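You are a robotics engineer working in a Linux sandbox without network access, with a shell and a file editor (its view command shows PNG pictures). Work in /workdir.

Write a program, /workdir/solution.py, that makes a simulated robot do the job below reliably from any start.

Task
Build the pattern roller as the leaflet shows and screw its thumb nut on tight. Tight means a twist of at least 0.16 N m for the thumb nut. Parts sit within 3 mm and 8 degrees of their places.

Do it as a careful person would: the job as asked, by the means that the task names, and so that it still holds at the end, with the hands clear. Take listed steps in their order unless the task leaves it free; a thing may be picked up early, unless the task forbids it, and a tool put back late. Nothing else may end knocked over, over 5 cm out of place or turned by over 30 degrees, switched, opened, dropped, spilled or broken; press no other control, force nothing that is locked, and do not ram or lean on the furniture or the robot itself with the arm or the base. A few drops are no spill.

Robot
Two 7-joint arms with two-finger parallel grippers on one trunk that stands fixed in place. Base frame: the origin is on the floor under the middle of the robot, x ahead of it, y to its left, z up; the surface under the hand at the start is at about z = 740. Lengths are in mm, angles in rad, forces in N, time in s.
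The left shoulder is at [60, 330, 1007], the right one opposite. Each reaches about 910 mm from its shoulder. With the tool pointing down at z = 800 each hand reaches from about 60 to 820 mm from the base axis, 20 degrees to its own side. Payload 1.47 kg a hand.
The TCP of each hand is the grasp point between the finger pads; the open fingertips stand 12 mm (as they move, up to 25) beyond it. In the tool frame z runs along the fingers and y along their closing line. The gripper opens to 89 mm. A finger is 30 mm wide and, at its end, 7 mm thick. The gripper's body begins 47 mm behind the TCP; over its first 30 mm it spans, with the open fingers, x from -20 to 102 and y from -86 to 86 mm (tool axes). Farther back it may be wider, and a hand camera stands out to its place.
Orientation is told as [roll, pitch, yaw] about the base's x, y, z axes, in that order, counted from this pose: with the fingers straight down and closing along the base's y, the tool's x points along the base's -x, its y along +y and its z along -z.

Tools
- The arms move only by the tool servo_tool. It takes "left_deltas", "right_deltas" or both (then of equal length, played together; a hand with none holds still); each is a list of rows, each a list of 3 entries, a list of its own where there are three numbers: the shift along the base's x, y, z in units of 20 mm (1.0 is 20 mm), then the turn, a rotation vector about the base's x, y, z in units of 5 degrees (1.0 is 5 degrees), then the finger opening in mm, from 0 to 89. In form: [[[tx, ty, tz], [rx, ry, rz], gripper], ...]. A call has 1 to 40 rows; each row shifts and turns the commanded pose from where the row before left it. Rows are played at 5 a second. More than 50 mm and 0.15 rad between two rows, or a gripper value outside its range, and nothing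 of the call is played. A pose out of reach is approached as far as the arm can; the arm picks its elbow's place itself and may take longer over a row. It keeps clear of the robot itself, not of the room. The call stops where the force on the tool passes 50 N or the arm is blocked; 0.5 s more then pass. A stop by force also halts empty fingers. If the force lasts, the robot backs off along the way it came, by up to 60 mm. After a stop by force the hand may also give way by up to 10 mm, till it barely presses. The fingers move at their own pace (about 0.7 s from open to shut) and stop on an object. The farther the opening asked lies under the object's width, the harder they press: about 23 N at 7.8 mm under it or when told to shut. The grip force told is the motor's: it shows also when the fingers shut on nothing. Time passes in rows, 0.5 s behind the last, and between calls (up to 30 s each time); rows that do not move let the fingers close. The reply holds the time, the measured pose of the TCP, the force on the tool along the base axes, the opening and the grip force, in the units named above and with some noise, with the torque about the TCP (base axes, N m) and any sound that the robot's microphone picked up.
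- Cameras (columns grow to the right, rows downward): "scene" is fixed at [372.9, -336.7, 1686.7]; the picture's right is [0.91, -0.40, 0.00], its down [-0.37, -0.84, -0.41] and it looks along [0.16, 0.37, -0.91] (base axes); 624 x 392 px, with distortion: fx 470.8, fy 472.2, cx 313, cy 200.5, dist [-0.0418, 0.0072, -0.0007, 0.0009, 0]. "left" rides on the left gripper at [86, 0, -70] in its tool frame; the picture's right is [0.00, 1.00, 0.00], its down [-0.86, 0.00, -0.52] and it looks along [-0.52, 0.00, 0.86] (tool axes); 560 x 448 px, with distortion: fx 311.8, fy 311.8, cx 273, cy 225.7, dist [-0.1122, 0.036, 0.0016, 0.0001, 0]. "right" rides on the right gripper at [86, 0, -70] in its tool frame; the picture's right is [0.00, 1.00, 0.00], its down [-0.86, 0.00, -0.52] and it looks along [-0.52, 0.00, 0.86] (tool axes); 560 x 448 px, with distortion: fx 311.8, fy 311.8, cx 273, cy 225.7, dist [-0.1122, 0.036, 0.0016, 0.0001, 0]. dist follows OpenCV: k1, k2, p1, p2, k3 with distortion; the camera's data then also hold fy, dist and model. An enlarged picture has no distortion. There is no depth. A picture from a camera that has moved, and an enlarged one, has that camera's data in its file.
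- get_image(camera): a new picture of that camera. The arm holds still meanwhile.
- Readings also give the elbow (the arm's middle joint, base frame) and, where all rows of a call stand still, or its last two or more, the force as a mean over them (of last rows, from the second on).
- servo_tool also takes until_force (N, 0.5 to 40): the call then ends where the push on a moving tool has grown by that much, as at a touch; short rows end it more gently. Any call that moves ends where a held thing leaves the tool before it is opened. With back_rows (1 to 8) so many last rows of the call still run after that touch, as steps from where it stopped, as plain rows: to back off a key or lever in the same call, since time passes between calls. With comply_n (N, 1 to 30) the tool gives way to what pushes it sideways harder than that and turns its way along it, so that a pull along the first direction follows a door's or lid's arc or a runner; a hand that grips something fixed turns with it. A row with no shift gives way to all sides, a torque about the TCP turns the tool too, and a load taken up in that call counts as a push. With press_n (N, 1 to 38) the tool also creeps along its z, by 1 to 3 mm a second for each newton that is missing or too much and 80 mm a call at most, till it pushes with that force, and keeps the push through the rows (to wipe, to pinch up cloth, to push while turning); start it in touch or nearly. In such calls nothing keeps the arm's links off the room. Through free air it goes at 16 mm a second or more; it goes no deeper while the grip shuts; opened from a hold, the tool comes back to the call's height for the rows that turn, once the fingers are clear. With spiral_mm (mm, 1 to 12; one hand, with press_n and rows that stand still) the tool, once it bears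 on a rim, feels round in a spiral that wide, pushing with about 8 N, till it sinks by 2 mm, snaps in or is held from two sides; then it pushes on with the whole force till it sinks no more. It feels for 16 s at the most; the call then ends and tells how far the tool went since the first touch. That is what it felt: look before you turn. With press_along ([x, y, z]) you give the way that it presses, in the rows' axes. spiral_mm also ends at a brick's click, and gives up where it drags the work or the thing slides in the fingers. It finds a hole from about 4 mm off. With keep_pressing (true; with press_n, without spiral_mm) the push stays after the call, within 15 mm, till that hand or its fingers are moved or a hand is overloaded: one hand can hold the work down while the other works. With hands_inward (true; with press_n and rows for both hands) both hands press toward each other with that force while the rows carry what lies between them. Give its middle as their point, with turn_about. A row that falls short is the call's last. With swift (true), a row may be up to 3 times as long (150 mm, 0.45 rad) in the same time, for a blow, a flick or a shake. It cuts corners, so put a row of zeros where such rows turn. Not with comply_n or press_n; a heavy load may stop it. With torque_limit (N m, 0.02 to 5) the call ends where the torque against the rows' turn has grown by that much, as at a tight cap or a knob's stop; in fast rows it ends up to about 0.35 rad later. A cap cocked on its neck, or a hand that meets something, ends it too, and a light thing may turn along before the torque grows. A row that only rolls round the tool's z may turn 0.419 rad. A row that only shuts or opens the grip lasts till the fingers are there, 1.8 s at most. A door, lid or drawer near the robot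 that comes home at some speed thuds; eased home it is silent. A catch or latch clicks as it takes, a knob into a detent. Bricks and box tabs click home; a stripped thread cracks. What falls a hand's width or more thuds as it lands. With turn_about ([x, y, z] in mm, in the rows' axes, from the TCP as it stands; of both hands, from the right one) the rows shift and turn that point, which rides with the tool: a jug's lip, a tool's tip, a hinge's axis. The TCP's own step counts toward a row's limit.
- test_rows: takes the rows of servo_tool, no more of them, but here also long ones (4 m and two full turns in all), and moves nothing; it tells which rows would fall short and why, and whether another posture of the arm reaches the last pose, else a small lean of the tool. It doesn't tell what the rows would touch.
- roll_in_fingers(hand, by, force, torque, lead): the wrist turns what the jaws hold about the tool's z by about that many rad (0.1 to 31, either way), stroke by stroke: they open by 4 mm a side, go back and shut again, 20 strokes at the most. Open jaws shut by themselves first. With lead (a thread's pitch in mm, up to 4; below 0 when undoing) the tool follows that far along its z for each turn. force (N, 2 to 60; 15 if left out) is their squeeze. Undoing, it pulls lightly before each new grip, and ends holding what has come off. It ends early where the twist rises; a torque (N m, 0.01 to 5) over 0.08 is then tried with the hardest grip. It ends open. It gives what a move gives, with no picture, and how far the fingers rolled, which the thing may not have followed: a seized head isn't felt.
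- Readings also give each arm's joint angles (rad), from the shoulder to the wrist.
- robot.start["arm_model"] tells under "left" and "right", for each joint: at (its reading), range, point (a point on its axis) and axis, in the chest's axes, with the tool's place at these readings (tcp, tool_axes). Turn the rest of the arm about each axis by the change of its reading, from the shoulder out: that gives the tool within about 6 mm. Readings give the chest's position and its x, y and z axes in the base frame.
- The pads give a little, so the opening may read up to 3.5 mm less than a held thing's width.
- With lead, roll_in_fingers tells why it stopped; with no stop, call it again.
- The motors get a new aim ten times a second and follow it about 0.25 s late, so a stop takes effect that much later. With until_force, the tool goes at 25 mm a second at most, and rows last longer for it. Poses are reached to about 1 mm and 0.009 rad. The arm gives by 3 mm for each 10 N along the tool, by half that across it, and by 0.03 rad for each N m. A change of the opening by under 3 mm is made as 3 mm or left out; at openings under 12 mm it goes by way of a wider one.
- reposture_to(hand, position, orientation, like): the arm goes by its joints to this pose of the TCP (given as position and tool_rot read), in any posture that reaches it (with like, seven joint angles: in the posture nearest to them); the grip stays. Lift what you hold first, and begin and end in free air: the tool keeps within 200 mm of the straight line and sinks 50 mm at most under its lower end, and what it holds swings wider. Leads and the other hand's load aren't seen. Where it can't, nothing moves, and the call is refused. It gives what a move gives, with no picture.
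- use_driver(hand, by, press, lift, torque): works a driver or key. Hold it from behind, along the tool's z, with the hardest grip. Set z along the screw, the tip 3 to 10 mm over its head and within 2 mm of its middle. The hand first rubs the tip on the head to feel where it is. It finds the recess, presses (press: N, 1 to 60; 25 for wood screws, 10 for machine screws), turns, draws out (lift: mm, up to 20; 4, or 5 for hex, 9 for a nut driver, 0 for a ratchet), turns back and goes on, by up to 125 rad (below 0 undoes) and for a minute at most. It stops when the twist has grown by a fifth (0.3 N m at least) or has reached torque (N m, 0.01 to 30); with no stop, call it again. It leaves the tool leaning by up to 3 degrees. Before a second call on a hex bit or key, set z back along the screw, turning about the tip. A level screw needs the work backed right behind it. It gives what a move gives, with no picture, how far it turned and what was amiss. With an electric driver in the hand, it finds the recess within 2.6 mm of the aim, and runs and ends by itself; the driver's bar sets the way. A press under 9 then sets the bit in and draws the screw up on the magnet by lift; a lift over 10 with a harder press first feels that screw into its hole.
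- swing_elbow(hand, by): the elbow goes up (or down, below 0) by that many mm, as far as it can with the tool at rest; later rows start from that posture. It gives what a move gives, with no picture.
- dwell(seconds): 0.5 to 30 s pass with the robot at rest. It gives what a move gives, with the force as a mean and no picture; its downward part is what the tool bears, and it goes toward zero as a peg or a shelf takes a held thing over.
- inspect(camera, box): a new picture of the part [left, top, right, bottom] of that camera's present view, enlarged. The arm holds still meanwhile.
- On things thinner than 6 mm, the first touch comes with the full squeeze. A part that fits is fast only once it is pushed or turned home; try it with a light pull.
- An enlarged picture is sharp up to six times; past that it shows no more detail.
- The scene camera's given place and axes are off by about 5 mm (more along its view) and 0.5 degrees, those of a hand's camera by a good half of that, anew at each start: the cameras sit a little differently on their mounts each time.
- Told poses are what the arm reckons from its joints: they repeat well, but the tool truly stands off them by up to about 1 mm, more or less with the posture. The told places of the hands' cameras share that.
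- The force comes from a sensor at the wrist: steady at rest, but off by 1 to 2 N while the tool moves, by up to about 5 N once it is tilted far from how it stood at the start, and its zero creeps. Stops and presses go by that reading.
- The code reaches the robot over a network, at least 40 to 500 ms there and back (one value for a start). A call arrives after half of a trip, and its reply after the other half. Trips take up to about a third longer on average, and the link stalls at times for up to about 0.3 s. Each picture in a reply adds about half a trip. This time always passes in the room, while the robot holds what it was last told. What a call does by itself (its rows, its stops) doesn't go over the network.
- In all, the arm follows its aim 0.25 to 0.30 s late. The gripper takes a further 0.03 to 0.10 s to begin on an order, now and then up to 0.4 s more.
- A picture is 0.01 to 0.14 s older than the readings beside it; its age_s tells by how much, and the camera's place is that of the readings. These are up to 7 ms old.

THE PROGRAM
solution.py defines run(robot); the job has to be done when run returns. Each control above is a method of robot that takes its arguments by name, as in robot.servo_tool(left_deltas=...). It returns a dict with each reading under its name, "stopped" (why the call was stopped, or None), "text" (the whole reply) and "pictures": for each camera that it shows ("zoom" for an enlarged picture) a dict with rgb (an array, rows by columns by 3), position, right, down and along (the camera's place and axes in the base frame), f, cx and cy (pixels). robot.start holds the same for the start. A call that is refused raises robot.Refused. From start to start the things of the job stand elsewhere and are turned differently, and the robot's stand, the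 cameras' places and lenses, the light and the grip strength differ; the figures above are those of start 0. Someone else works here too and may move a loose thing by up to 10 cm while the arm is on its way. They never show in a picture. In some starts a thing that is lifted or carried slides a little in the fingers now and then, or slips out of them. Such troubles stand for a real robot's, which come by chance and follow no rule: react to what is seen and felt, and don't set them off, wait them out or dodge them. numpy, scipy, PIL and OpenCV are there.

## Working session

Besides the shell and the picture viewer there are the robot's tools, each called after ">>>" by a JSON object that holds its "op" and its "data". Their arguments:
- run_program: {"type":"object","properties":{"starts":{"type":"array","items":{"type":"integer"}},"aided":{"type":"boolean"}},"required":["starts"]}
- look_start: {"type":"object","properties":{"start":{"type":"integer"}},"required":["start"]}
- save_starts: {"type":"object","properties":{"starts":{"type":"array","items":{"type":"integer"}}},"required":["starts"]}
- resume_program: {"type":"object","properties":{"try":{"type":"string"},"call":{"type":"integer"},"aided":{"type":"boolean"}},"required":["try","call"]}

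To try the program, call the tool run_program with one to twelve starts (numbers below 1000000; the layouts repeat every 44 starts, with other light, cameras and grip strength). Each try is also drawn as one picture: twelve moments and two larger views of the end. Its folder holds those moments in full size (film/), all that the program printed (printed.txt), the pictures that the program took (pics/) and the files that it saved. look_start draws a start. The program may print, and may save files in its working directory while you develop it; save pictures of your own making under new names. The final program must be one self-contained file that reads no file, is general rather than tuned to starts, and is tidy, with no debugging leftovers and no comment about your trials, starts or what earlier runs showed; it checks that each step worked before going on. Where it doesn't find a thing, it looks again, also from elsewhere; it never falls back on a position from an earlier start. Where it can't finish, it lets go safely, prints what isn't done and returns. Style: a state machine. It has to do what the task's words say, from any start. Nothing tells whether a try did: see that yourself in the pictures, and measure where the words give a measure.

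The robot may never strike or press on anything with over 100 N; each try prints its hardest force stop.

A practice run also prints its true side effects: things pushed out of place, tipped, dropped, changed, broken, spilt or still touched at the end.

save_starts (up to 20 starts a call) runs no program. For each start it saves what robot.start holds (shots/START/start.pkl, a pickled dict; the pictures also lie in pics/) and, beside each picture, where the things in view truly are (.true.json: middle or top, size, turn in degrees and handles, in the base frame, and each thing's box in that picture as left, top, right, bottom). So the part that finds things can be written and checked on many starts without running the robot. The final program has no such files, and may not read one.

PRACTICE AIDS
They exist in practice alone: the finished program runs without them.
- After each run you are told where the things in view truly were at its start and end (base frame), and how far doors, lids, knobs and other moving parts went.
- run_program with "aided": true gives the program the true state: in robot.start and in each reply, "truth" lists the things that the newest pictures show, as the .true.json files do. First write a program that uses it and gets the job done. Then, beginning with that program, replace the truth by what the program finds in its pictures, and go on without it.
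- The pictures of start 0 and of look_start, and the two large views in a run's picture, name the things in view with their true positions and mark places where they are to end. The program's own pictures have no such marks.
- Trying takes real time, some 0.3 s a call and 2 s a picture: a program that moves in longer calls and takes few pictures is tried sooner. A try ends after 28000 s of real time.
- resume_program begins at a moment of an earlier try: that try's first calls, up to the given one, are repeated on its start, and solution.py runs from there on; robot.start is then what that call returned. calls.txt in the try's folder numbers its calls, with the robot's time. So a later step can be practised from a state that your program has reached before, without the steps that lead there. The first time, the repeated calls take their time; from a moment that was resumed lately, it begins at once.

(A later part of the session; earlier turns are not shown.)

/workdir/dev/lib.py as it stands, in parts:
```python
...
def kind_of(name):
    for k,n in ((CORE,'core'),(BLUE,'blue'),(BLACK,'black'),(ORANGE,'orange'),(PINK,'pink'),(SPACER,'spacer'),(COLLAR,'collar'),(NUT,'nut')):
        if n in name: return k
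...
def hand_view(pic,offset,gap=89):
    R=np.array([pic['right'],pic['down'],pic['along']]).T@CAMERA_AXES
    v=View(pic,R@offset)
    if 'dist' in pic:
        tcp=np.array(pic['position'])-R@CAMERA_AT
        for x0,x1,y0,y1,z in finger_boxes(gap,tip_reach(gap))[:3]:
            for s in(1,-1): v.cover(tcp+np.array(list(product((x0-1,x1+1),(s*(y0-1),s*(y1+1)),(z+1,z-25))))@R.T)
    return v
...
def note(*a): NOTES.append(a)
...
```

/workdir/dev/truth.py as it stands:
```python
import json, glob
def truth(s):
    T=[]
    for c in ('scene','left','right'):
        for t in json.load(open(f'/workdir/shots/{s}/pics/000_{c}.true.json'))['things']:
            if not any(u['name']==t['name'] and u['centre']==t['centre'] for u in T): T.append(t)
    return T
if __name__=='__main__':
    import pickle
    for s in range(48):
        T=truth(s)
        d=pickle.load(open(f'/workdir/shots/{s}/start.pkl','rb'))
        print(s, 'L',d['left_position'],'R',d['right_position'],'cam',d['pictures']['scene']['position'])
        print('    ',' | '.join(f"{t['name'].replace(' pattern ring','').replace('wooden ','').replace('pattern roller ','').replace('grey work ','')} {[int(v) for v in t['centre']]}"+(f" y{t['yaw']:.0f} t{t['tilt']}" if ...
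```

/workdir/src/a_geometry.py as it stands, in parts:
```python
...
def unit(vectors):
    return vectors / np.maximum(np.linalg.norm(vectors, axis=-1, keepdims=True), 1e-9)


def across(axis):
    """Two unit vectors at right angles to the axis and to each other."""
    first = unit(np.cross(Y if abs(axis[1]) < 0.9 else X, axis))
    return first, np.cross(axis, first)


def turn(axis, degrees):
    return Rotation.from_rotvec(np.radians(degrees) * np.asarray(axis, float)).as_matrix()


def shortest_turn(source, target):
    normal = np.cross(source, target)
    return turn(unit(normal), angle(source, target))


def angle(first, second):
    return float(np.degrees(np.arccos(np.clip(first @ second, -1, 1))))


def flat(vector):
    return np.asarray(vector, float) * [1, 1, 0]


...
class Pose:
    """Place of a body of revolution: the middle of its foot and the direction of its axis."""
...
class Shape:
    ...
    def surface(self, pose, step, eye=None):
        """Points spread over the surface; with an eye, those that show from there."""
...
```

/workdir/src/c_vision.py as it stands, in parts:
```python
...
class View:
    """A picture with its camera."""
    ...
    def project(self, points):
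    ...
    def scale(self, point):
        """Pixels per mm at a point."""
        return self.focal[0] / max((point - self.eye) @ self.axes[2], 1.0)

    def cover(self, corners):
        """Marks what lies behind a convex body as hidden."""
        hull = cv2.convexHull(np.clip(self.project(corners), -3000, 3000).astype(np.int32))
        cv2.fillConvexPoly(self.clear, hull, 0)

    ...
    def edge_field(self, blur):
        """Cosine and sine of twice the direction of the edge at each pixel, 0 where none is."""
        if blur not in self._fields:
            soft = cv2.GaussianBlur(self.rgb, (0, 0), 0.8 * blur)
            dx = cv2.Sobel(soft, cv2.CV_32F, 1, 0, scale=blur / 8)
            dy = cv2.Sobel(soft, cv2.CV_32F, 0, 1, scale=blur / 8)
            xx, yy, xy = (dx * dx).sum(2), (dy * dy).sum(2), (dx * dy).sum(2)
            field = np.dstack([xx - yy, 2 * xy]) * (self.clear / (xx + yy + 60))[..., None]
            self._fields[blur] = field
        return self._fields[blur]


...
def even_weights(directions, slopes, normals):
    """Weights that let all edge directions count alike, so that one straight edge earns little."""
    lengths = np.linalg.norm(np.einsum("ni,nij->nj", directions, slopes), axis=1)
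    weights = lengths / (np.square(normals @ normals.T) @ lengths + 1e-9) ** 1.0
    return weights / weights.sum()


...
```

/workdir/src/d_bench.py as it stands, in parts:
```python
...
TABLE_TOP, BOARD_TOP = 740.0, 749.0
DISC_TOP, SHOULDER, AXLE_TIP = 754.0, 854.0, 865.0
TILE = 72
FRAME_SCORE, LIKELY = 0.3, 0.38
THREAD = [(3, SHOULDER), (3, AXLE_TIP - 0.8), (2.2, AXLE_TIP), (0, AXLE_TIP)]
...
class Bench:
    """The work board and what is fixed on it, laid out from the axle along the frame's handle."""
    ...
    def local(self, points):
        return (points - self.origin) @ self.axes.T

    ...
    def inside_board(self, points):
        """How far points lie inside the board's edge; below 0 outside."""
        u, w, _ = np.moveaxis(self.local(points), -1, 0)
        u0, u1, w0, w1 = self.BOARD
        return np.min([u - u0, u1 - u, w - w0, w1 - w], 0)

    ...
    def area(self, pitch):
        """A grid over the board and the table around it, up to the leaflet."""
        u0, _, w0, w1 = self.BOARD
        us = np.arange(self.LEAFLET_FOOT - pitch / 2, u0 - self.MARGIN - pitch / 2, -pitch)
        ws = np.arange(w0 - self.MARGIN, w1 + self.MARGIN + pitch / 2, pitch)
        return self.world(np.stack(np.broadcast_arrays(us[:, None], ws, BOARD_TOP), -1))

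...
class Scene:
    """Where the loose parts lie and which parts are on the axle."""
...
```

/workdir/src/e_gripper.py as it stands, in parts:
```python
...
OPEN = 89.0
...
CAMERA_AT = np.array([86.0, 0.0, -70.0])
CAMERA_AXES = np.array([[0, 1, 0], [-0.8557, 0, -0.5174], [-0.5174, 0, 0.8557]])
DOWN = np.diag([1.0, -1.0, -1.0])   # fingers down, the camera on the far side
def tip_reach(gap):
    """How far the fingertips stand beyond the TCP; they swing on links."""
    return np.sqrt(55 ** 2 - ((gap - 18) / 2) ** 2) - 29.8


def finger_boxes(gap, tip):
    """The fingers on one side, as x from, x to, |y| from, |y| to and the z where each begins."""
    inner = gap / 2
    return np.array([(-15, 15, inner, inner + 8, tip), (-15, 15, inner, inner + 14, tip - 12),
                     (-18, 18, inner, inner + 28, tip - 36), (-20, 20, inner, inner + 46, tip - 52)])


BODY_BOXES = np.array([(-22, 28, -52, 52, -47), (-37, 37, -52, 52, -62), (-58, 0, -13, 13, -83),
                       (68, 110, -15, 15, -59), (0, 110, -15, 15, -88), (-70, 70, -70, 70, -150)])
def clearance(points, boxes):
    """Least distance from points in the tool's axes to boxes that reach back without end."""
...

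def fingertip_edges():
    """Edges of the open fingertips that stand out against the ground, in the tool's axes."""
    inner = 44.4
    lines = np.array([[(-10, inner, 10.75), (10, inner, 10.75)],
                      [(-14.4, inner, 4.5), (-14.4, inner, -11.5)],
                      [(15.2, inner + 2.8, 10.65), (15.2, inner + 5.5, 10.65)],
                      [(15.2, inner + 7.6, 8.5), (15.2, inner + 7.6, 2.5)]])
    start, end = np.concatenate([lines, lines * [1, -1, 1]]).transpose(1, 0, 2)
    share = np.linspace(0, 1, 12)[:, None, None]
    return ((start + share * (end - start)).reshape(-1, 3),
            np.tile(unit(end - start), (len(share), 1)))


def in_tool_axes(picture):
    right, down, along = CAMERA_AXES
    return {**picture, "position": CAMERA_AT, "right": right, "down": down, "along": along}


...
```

View /workdir/view/m1.png

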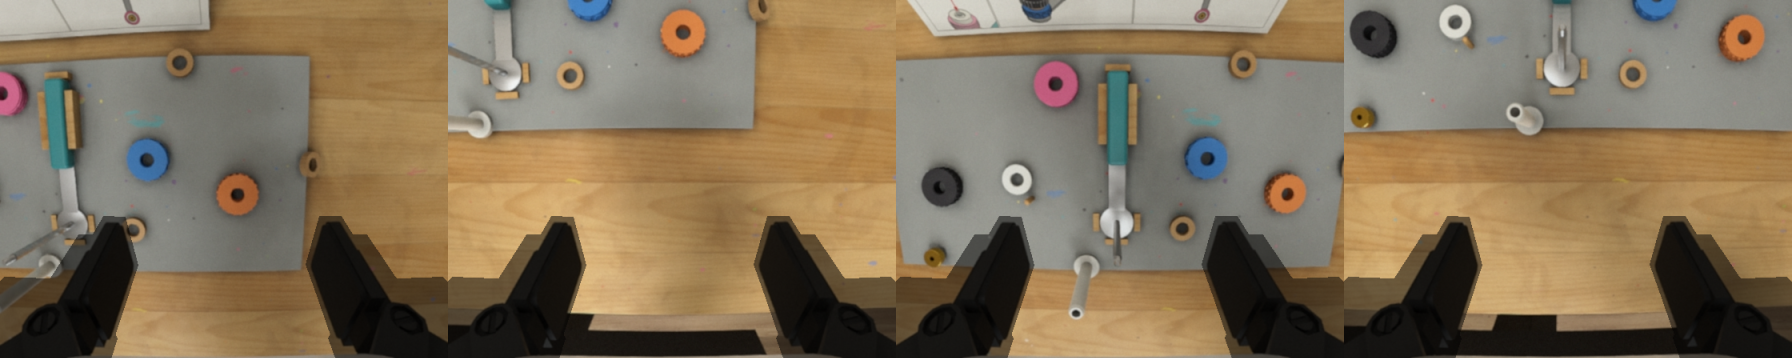

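```bash
cd /workdir && sed -i 's/(xx + yy + 60)/(xx + yy + 36)/; s/ + 1e-9) \*\* 1.0/ + 1e-9)/' src/c_vision.py && sed -i 's/FRAME_SCORE, LIKELY = 0.3, 0.38/FRAME_SCORE, LIKELY = 0.3, 0.33/' src/d_bench.py && python3 - <<'E'
s=open('src/e_gripper.py').read()
a=s.index('def finger_boxes'); b=s.index('BODY_BOXES')
s=s[:a]+'''def finger_boxes(narrow, wide):
    """The room a finger sweeps between two openings: x from, to, |y| from, to, and front z."""
    inner, outer, tip = narrow / 2, wide / 2, tip_reach(narrow)
    return np.array([(-15, 15, inner, outer + 8, tip), (-15, 15, inner, outer + 14, tip - 12),
                     (-18, 18, inner, outer + 28, tip - 38), (-20, 20, inner, outer + 46, tip - 54)])


'''+s[b:]
s=s.replace('''def fingertip_edges''','''def underside(width, opening):
    """Points, in the tool's axes, that come nearest to the ground in a grasp."""
    tips = [(x, side * y, tip_reach(gap)) for gap in (width, opening) for side in (-1, 1)
            for y in (gap / 2, gap / 2 + 8) for x in np.linspace(-15, 15, 13)]
    boxes = np.vstack([finger_boxes(opening, opening)[1:], BODY_BOXES])
    corners = [(x, side * y1, front + 5) for x0, x1, _, y1, front in boxes
               for x in (x0, x1) for side in (-1, 1)]
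    return np.array(tips + corners)


def heading(axes):
    """How far the tool is turned about the vertical from `DOWN`."""
    upright = shortest_turn(axes[:, 2], -UP) @ axes
    return float(np.degrees(np.arctan2(upright[1, 0], upright[0, 0])))


def fingertip_edges''')
s+='''
class Hand:
    """One arm with its gripper and camera."""
    WRIST_BEHIND, WRIST_ASIDE, ARM_LENGTH = 247, 76, 649
    MID_JOINTS = [0.4, -0.4, -0.25, 2.05, -0.1, 1.45, 0.1]

    def __init__(self, robot, side):
        self.robot, self.side = robot, side
        self.outward = 1 if side == "left" else -1
        self.shoulder = np.array([60, 330 * self.outward, 1007])
        self.home = np.array([380, 360 * self.outward, 1030])
        self.lens = robot.start["pictures"][side]
        self.eye_offset = np.zeros(3)
        self.opening = OPEN
        self.read(robot.start)

    def read(self, reply):
        self.position = np.array(reply[f"{self.side}_position"], float)
        rotation = Rotation.from_euler("xyz", reply[f"{self.side}_tool_rot"]).as_matrix()
        self.axes = rotation @ np.diag([-1.0, 1.0, -1.0])
        self.gap = reply[f"{self.side}_finger_gap"]
        self.twist = np.dot(reply[f"{self.side}_ft_torque"], self.axes[:, 2])
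        note("read", self.side, reply)
        return reply["stopped"]

    def stretch(self, position, axes):
        """The share of the arm's length that a pose takes."""
        arm = axes.T @ (position - self.shoulder)
        return np.hypot(arm[2] - self.WRIST_BEHIND,
                        np.hypot(*arm[:2]) - self.WRIST_ASIDE) / self.ARM_LENGTH

    def row(self, shift=(0, 0, 0), rotation=(0, 0, 0)):
        return [[float(mm) / 20 for mm in shift], [float(degrees) / 5 for degrees in rotation],
                float(self.opening)]

    def rows(self, path, step=45.0, swing=8.0):
        """Rows through (position, axes) waypoints, each at most `step` mm and `swing` degrees."""
        rows = []
        for (start, before), (end, after) in zip([(self.position, self.axes), *path], path):
            rotation = np.degrees(Rotation.from_matrix(after @ before.T).as_rotvec())
            count = int(max(np.linalg.norm(end - start) / step, np.linalg.norm(rotation) / swing)) + 1
            rows += [self.row((end - start) / count, rotation / count)] * count
        return rows

    def play(self, rows, **options):
        """Plays rows; gives why they were stopped, or None."""
        for first in range(0, len(rows), 40):
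            stopped = self.read(self.robot.servo_tool(
                **{f"{self.side}_deltas": rows[first:first + 40]}, **options))
            if stopped:
                return stopped
        return None

    def move(self, *path, step=45.0):
        return self.play(self.rows(path, step) + [self.row()])

    def settle(self, position, axes, tolerance=0.45):
        """Corrects what is left after a move to a pose that has to be exact."""
        for _ in range(2):
            if np.linalg.norm(flat(position - self.position)) > tolerance:
                self.move((position, axes))

    def feel(self, direction, legs, force=3.5):
        """Goes straight on by legs of (length, step) until the tool touches something."""
        rows = []
        for length, step in legs:
            count = int(np.ceil(max(length, 0) / step))
            rows += [self.row(direction * length / max(count, 1))] * count
        return self.play(rows, until_force=force)

    def set_opening(self, opening):
        self.opening = min(opening, OPEN)
        return self.play([self.row()] * 3)

    def rise(self, height):
        if self.position[2] < height - 2:
            return self.move((np.r_[self.position[:2], height], self.axes))
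        return None

    def can_reach(self, *path):
        reply = self.robot.test_rows(**{f"{self.side}_deltas": self.rows(path, 150, 30)})
        note("test", reply["text"][:200])
        return "every row is in reach" in reply["text"]

    def unwind(self):
        """Goes home with the wrist in the middle of its range."""
        self.read(self.robot.reposture_to(hand=self.side, position=self.home.tolist(),
                                          orientation=[0, 0, np.pi], like=self.MID_JOINTS))

    def view(self, picture):
        """The view of a picture, from where the camera truly sits."""
        axes = np.array([picture["right"], picture["down"], picture["along"]]).T @ CAMERA_AXES
        return View(picture, axes @ self.eye_offset)

    def take_picture(self):
        return self.robot.get_image(camera=self.side)["pictures"][self.side]

    def wide_view(self, picture):
        """The view of a whole picture, with the fingers marked as hiding what is behind."""
        view = self.view(picture)
        axes = view.axes.T @ CAMERA_AXES
        tcp = picture["position"] - axes @ CAMERA_AT
        for (x0, x1, y0, y1, front), side in product(finger_boxes(OPEN, OPEN)[:3], (-1, 1)):
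            corners = product((x0, x1), (side * (y0 - 1), side * y1), (front, front - 28))
            view.cover(tcp + np.array(list(corners)) @ axes.T)
        return view

    def close_view(self, points, margin):
        """An enlarged view of the points with a margin in mm around them."""
        whole = View(in_tool_axes(self.lens), self.eye_offset)
        points = (points - self.position) @ self.axes
        pixels = whole.project(points)
        size = np.array(whole.clear.shape[::-1])
        half = np.ptp(pixels, axis=0) / 2 + margin * whole.scale(points.mean(0))
        half = size * np.clip((half / size).max(), 1 / 12, 1 / 2)
        middle = np.clip((pixels.min(0) + pixels.max(0)) / 2, half, size - half)
        box = [int(edge) for edge in np.r_[middle - half, middle + half]]
        return self.view(self.robot.inspect(camera=self.side, box=box)["pictures"]["zoom"])


def camera_over(point, height):
    """The tool pose that has the camera look down on a point from that height."""
    axes = turn(Y, -22) @ DOWN
    return np.r_[point[:2], height] - axes @ CAMERA_AT, axes

'''
open('src/e_gripper.py','w').write(s)
E
cat > src/f_plan.py <<'E'
# ---------------------------------------------------------------------------------- planning

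CLEAR_HEIGHT = AXLE_TIP + 18   # what travels stays above this
TIP_CLEARANCE = 1.1            # between the fingertips and the ground
MOST_SKEW = 21                 # of a part in the fingers, for it to go straight to the axle
MOST_HEADING = 131


@dataclass
class Grasp:
    hand: Hand
    position: np.ndarray
    axes: np.ndarray
    opening: float
    cost: float

    def before(self, distance):
        """The pose on the way in that is still that far from the grasp."""
        return self.position - distance * self.axes[:, 2], self.axes

    def entry(self, width):
        """Where the way in begins, with the whole gripper above everything."""
        lowest = self.position[2] + (underside(width, self.opening) @ self.axes[2]).min()
        return self.before(max(CLEAR_HEIGHT - lowest, 50) / -self.axes[2, 2])

    def relative(self, pose):
        return Pose((pose.base - self.position) @ self.axes, pose.axis @ self.axes)


def skew(held):
    """The angle between a held part's axis (in the tool's axes) and the fingers."""
    return angle(held.axis, -UP)


def levelled(held, lean=0.0):
    """Tool axes, with no heading, that stand a held part upright or leave it that much lean."""
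    upright = shortest_turn(DOWN @ held.axis, UP) @ DOWN
    return turn(unit(np.cross(upright[:, 2], -UP)), min(lean, skew(held))) @ upright


def letting_go(kind, held):
    """How to stand a held part on flat ground: (fall, tool axes, height of the TCP)."""
    options = []
    for lean in (0, 7) if kind is CORE else (0, 8, 16):
        axes = levelled(held, lean)
        foot = (axes @ held.base + kind.shape.lowest(axes @ held.axis))[2]
        gripper = (underside(kind.width, kind.width + 14) @ axes[2]).min() - 0.5
        height = -min(foot, gripper)
        options.append((height + foot + 0.12 * lean, axes, height))
    return min(options, key=lambda option: option[0])


def grip_options(part, bench):
    """Ways to have the pads on a part without touching the ground: (position, axes, cost)."""
    kind, poses = part.kind, [part.pose]
    if kind.reversible and part.pose.tilt > 60:
        poses.append(Pose(part.pose.at(kind.shape.height), -part.pose.axis))
    low, high = kind.held
    anchor = (low + high) / 2 if part.pose.tilt > 45 else max((low + high) / 2, high - 17)
    depths = np.arange(min(anchor - TIP_CLEARANCE, 20), 0.4, -0.4)
    points = underside(kind.width, kind.width + 14)
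    margin = 0 if abs(bench.inside_board(part.middle)) < kind.shape.radius - 3 else 3
    skews = (0, 6, 10, 14, 20, 28, 36, 42, 48, 54)
    for pose, roll, slant, aside in product(poses, range(0, 360, 10),
                                            {sign * degrees for degrees in skews for sign in (1, -1)},
                                            (0, -3, 3, -7, 7)):
        level = unit(np.cross(UP, pose.axis)) if pose.tilt > 3 else across(pose.axis)[1]
        closing = turn(pose.axis, roll) @ level
        fingers = turn(closing, slant) @ -pose.axis
        axes = np.stack([np.cross(closing, fingers), closing, fingers], 1)
        lean = angle(fingers, -UP)
        if lean > 57 or abs(closing[2]) > 0.3 or abs(heading(axes)) > MOST_HEADING or aside and not slant:
            continue
        offsets = np.c_[np.full_like(depths, aside), 0 * depths, depths - tip_reach(kind.width)]
        positions = pose.at(anchor) + offsets @ axes.T
        reached = positions[:, None] + points @ axes.T
        ground = np.where(bench.inside_board(reached) > -margin, BOARD_TOP, TABLE_TOP)
        overhang = (-(reached - pose.base) @ pose.axis)[:, :104].max(1)
        allowed = -0.7 if abs(slant) < MOST_SKEW else 4
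        fits = ((reached[..., 2] - ground).min(1) > TIP_CLEARANCE - 0.05) & (overhang < allowed)
        if fits.any():
            first = fits.argmax()
            cost = (0.04 * abs(slant) + 0.03 * abs(aside) + 0.004 * abs(heading(axes))
                    + 2 * (1 - depths[first] / depths[0]) + 0.03 * max(lean - 40, 0))
            yield pose, positions[first], axes, cost


def plan_grasp(part, scene, hands):
    """The best grasp that is in reach and keeps clear of everything else, or None."""
    kind = part.kind
    obstacles = scene.obstacles(but=part)
    obstacles = obstacles[np.linalg.norm(flat(obstacles - part.middle), axis=1) < 230]
    near = obstacles[np.linalg.norm(flat(obstacles - part.middle), axis=1) < 120]
    tall = obstacles[obstacles[:, 2] > part.pose.base[2] + 15]
    tall = np.vstack([tall, kind.shape.surface(part.pose, 4)])
    options = []
    for (pose, position, axes, cost), hand, spare in product(grip_options(part, scene.bench),
                                                             hands, (14, 8)):
        grasp = Grasp(hand, position, axes, min(kind.width + spare, OPEN), cost)
        stretch = hand.stretch(position, axes)
        grasp.cost += 20 * max(stretch - 0.95, 0) + 0.08 * (14 - spare) + 1.5 * (hand is not hands[0])
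        if stretch < 0.985:
            options.append((grasp, pose))
    ranked = []
    for grasp, pose in sorted(options, key=lambda option: option[0].cost):
        if len(ranked) >= 12 and grasp.cost > sorted(other.cost for other in ranked)[11]:
            break
        if skew(grasp.relative(pose)) > MOST_SKEW:
            grasp.cost += 3 + 0.6 * letting_go(kind, grasp.relative(pose))[0]
        at_fingers = clearance((near - grasp.position) @ grasp.axes,
                               finger_boxes(kind.width, grasp.opening))
        at_body = clearance((tall - grasp.position) @ grasp.axes, BODY_BOXES)
        if at_fingers > 1.2 and at_body > 3:
            grasp.cost += 0.4 * max(6 - at_fingers, 0) + 0.2 * max(12 - at_body, 0)
            grasp.room = at_fingers, at_body
            ranked.append(grasp)
    for grasp in sorted(ranked, key=lambda grasp: grasp.cost):
        if grasp.hand.can_reach(grasp.entry(kind.width), grasp.before(0)):
            return grasp
    return None


def plan_release(hand, part, held, scene):
    """A pose in which to let go of a held part on free, flat ground; or None."""
    kind, bench = part.kind, scene.bench
    _, upright, height = letting_go(kind, held)
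    obstacles = scene.obstacles(but=part)
    boxes = np.vstack([finger_boxes(kind.width, kind.width + 14), BODY_BOXES])
    points = underside(kind.width, kind.width + 14)
    spots = bench.area(30).reshape(-1, 3)
    spots = spots[(np.abs(bench.inside_board(spots)) > 50) & (bench.inside_board(spots) > -130)]
    options = []
    for spot, degrees in product(spots, range(-120, 121, 30)):
        axes = turn(UP, degrees) @ upright
        position = flat(spot - axes @ held.base) + (bench.ground(spot) + height) * UP
        distance = np.linalg.norm(flat(spot - hand.shoulder))
        toward_robot = max(axes[:, 2] @ unit(flat(hand.shoulder - spot)), 0)
        if hand.stretch(position, axes) < 0.95 and 350 < distance < 680:
            cost = np.linalg.norm(flat(spot - hand.position)) + abs(degrees) + 300 * toward_robot
            options.append((cost, spot, Grasp(hand, position, axes, kind.width + 14, cost)))
    tests = 0
    for _, spot, release in sorted(options, key=lambda option: option[0]):
        reached = release.position + points @ release.axes.T
        if (np.linalg.norm(flat(obstacles - spot), axis=1).min() > kind.shape.radius + 40
                and (reached[:, 2] - bench.ground(reached)).min() > 0
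                and clearance((obstacles - release.position) @ release.axes, boxes) > 12):
            above = np.r_[release.position[:2], hand.position[2]], release.axes
            if hand.can_reach(above, release.before(0), release.entry(kind.width)):
                return release
            tests += 1
            if tests > 30:
                break
    return None

E
cat > dev/t6.py <<'E'
import sys; sys.path.insert(0,'dev')
from lib import *
from truth import truth
class FH(Hand):
    def __init__(s,side): s.side=side; s.outward=1 if side=='left' else -1; s.shoulder=np.array([60,330*s.outward,1007]); s.position=np.array([500,0,980.])
    def can_reach(s,*p): return all(s.stretch(*q)<.995 for q in p)
L,R=FH('left'),FH('right')
def true_scene(s):
    T=truth(s); T=T+truth(s+44) if s<4 else T
    bd=[t for t in T if 'board' in t['name']]
    c=np.array(bd[0]['centre']) if bd else np.array({10:[605,-100,0],21:[655,50,0],22:[655,-50,0]}[s])
    ax=c+[-70,0,0]; b=Bench(ax,ax+X*130); sc=Scene(b); used=[]
    for p in sc.loose:
        t=[t for t in T if kind_of(t['name']) is p.kind and t['centre'] not in used][0]; used.append(t['centre']); m=np.array(t['centre'],float)
        n=UP
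        if t['tilt']:
            d=-X if b.local(m)[0]<-50 else -Y
            n=UP*np.cos(np.radians(t['tilt']))+d*np.sin(np.radians(t['tilt']))
            base=m-n*p.kind.shape.height/2; base[2]=740-p.kind.shape.lowest(n)[2]
            if p.kind is NUT and t['tilt']<60: base[0]+=0
        else: base=np.r_[m[:2],749]
        p.pose=Pose(base,n)
    return sc
if __name__=='__main__':
  for s in (map(int,sys.argv[1:]) if sys.argv[1:] else range(44)):
    sc=true_scene(s); o=[]; t0=time.time()
    for p in list(sc.loose):
        g=plan_grasp(p,sc,(L,R) if p.middle[1]>0 else (R,L))
        if g is None: o.append(p.kind.name+' NONE')
        elif g.cost>.9:
            h=g.relative(p.pose); o.append(f"{p.kind.name[:4]} t{p.pose.tilt:.0f} c{g.cost:.1f} hd{heading(g.axes):.0f} sk{skew(h):.0f} ln{angle(g.axes[:,2],-UP):.0f} x{h.at(p.kind.shape.height/2)[0]:.0f} d{tip_reach(p.kind.width)-h.at(sum(p.kind.held)/2)[2]:.1f} r{g.room[0]:.0f}/{g.room[1]:.0f} o{g.opening-p.kind.width:.0f} s{g.hand.stretch(g.position,g.axes):.2f}")
            if skew(h)>MOST_SKEW: r=plan_release(g.hand,p,h,sc); o[-1]+=f" fall{letting_go(p.kind,h)[0]:.1f} rel {None if r is None else (r.position.round().tolist(),round(heading(r.axes)))}"
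        sc.loose.remove(p); sc.stacked.append(p.kind)
    print(s,f'{time.time()-t0:.0f}s',' | '.join(o),flush=True)
E
sed -i 's/finger_boxes(gap,tip_reach(gap))/finger_boxes(gap,gap)/' dev/lib.py; timeout 550 python3 dev/t6.py 0 1 4 5 30
```

```text
0 15s 
1 14s core t95 c6.4 hd0 sk42 ln53 x-6 d8.8 r86/26 o14 s0.48 fall0.0 rel ([453.0, 24.0, 799.0], 60) | blue t0 c1.4 hd-10 sk10 ln10 x-3 d3.9 r14/54 o14 s0.96 | spacer NONE
4 14s spac t0 c2.0 hd10 sk14 ln14 x-7 d1.4 r13/28 o14 s0.95 | thum t46 c0.9 hd0 sk6 ln52 x-7 d7.5 r31/58 o14 s0.55
5 15s oran t0 c1.5 hd10 sk14 ln14 x-7 d3.9 r23/37 o14 s0.95 | pink t0 c1.0 hd-0 sk6 ln6 x-0 d4.3 r21/31 o14 s0.96
30 12s pink ring NONE | thum t90 c7.3 hd0 sk42 ln48 x1 d0.7 r45/60 o14 s0.45 fall1.0 rel ([401.0, -1.0, 770.0], -60)
```

```bash
cd /workdir && python3 - <<'E'
s=open('src/f_plan.py').read()
s=s.replace('''        if skew(grasp.relative(pose)) > MOST_SKEW:
''','''        if grasp.hand.stretch(*grasp.entry(kind.width)) > 0.988:
            continue
        if skew(grasp.relative(pose)) > MOST_SKEW:
''')
open('src/f_plan.py','w').write(s)
E
(timeout 570 python3 dev/t6.py $(seq 0 2 43) > /tmp/a.txt &) ; timeout 570 python3 dev/t6.py $(seq 1 2 43) > /tmp/b.txt; sleep 20; cat /tmp/a.txt /tmp/b.txt | sort -n
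```

```text
0 15s 
1 10s core t95 c6.4 hd0 sk42 ln53 x-6 d8.8 r86/26 o14 s0.48 fall0.0 rel ([453.0, 24.0, 799.0], 60) | blue t0 c1.4 hd-10 sk10 ln10 x-3 d3.9 r14/54 o14 s0.96 | spac t0 c0.9 hd-0 sk6 ln6 x-7 d2.6 r36/29 o14 s0.94
2 12s thum t18 c1.3 hd0 sk0 ln18 x0 d2.7 rinf/64 o14 s0.37
3 19s spac t0 c1.5 hd-0 sk6 ln6 x-3 d2.2 r29/23 o14 s0.97 | thum t0 c2.7 hd-40 sk20 ln20 x-1 d2.7 r6/10 o14 s0.73
4 10s spac t0 c2.0 hd10 sk14 ln14 x-7 d1.4 r13/28 o14 s0.95 | thum t46 c0.9 hd0 sk6 ln52 x-7 d7.5 r31/58 o14 s0.55
5 11s oran t0 c1.5 hd10 sk14 ln14 x-7 d3.9 r23/37 o14 s0.95 | pink t0 c1.0 hd-0 sk6 ln6 x-0 d4.3 r21/31 o14 s0.96
6 11s spac t0 c0.9 hd-0 sk6 ln6 x-7 d2.6 r42/33 o14 s0.95 | end  t0 c1.0 hd-0 sk6 ln6 x-7 d2.6 r38/30 o14 s0.95
7 11s thum t19 c1.4 hd0 sk6 ln25 x-0 d3.5 r35/13 o14 s0.54
8 12s spac t0 c0.9 hd80 sk0 ln0 x0 d3.4 r7/9 o14 s0.67 | thum t21 c0.9 hd0 sk0 ln21 x-0 d4.3 rinf/63 o14 s0.48
9 12s pink t0 c1.2 hd-0 sk10 ln10 x-3 d3.9 r23/35 o14 s0.95
10 13s core t95 c6.4 hd0 sk42 ln53 x-6 d8.8 rinf/26 o14 s0.25 fall0.0 rel ([403.0, -24.0, 799.0], -60) | pink t0 c1.4 hd20 sk10 ln10 x-3 d3.9 r19/31 o14 s0.96 | end  t0 c1.0 hd-0 sk6 ln6 x-7 d2.6 r18/12 o14 s0.95
11 16s spac t0 c0.9 hd-0 sk6 ln6 x-7 d2.6 r7/14 o14 s0.94 | pink t0 c1.5 hd60 sk6 ln6 x0 d4.3 r8/50 o14 s0.97
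12 15s pink t0 c1.5 hd10 sk14 ln14 x-7 d3.9 r16/44 o14 s0.95 | end  t0 c1.1 hd-0 sk6 ln6 x-3 d2.2 r35/28 o14 s0.95
13 12s 
14 18s spac t0 c0.9 hd10 sk0 ln0 x0 d3.4 r6/8 o14 s0.71 | spac t0 c1.5 hd-0 sk6 ln6 x-7 d2.6 r32/50 o14 s0.98
15 13s spac t0 c1.7 hd-0 sk6 ln6 x-0 d1.8 r18/12 o14 s0.97
16 18s spac t0 c1.3 hd-0 sk6 ln6 x-3 d2.2 r20/14 o14 s0.96 | thum t0 c1.2 hd100 sk6 ln6 x-3 d5.9 r14/12 o14 s0.70
17 18s spac t0 c2.0 hd60 sk6 ln6 x-0 d1.8 r9/53 o14 s0.98 | spac t0 c0.9 hd-0 sk6 ln6 x-7 d2.6 r37/29 o14 s0.95
18 16s thum t19 c1.4 hd0 sk6 ln25 x-0 d3.5 r35/13 o14 s0.55
19 17s thum t0 c1.2 hd80 sk6 ln6 x-3 d5.9 r18/12 o14 s0.74
20 13s core t95 c6.4 hd0 sk42 ln53 x-6 d8.8 rinf/26 o14 s0.25 fall0.0 rel ([403.0, -14.0, 799.0], -60)
21 14s blue t0 c1.4 hd10 sk10 ln10 x-3 d3.9 r25/30 o14 s0.96 | spac t0 c2.7 hd20 sk14 ln14 x-7 d1.4 r24/43 o14 s0.98
22 12s core t95 c6.4 hd0 sk42 ln53 x-6 d8.8 r87/26 o14 s0.33 fall0.0 rel ([453.0, -4.0, 799.0], -60) | end  t0 c1.5 hd-0 sk6 ln6 x-3 d2.2 r32/25 o14 s0.97
23 14s end  t0 c1.2 hd-60 sk6 ln6 x-7 d2.6 r8/52 o14 s0.95
24 11s 
25 14s end  t0 c1.4 hd-60 sk6 ln6 x0 d1.8 r6/53 o14 s0.95
26 13s thum t51 c1.1 hd0 sk6 ln45 x-7 d5.9 r30/50 o14 s0.51
27 14s core t95 c6.4 hd0 sk42 ln53 x-6 d8.8 rinf/26 o14 s0.36 fall0.0 rel ([453.0, 14.0, 799.0], 60) | spac t0 c0.9 hd-0 sk6 ln6 x-7 d2.6 r46/36 o14 s0.93 | pink t0 c1.1 hd-0 sk6 ln6 x-0 d4.3 r14/47 o14 s0.96 | end  t0 c1.2 hd-0 sk6 ln6 x-3 d2.2 r32/25 o14 s0.96
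28 11s spac t0 c1.4 hd-0 sk6 ln6 x-3 d2.2 r22/16 o14 s0.97 | pink t0 c1.9 hd30 sk14 ln14 x-7 d3.9 r11/43 o14 s0.97
29 13s 
30 15s thum t90 c7.3 hd0 sk42 ln48 x1 d0.7 r45/60 o14 s0.45 fall1.0 rel ([401.0, -1.0, 770.0], -60)
31 12s spac t0 c1.3 hd-0 sk6 ln6 x-3 d2.2 r61/48 o14 s0.96 | thum t0 c1.0 hd-80 sk6 ln6 x3 d6.7 r23/14 o14 s0.81
32 16s spac t0 c1.5 hd10 sk0 ln0 x0 d3.4 r5/7 o14 s0.69 | thum t20 c0.9 hd0 sk0 ln20 x-0 d4.3 r38/43 o14 s0.50
33 11s spac t0 c2.2 hd10 sk14 ln14 x-7 d1.4 r16/30 o14 s0.96 | thum t0 c1.1 hd120 sk6 ln6 x0 d6.3 r11/12 o14 s0.71
34 11s 
35 14s spac t0 c1.2 hd-0 sk6 ln6 x-3 d2.2 r43/34 o14 s0.96
36 13s 
37 15s spac t0 c2.0 hd70 sk6 ln6 x-3 d1.4 r6/12 o14 s0.71
38 14s blue t0 c0.9 hd-0 sk6 ln6 x-0 d4.3 r29/21 o14 s0.96 | end  t0 c2.4 hd30 sk14 ln14 x-7 d1.4 r6/45 o14 s0.97
39 14s 
40 15s 
41 12s spac t0 c2.5 hd10 sk14 ln14 x-7 d1.4 r24/38 o14 s0.97 | pink t0 c1.2 hd-0 sk6 ln6 x-0 d4.3 r32/24 o14 s0.97
42 14s thum t18 c1.1 hd0 sk0 ln18 x0 d3.5 r77/64 o14 s0.50
43 14s end  t0 c2.0 hd-0 sk14 ln14 x-7 d1.4 r7/39 o14 s0.95
```

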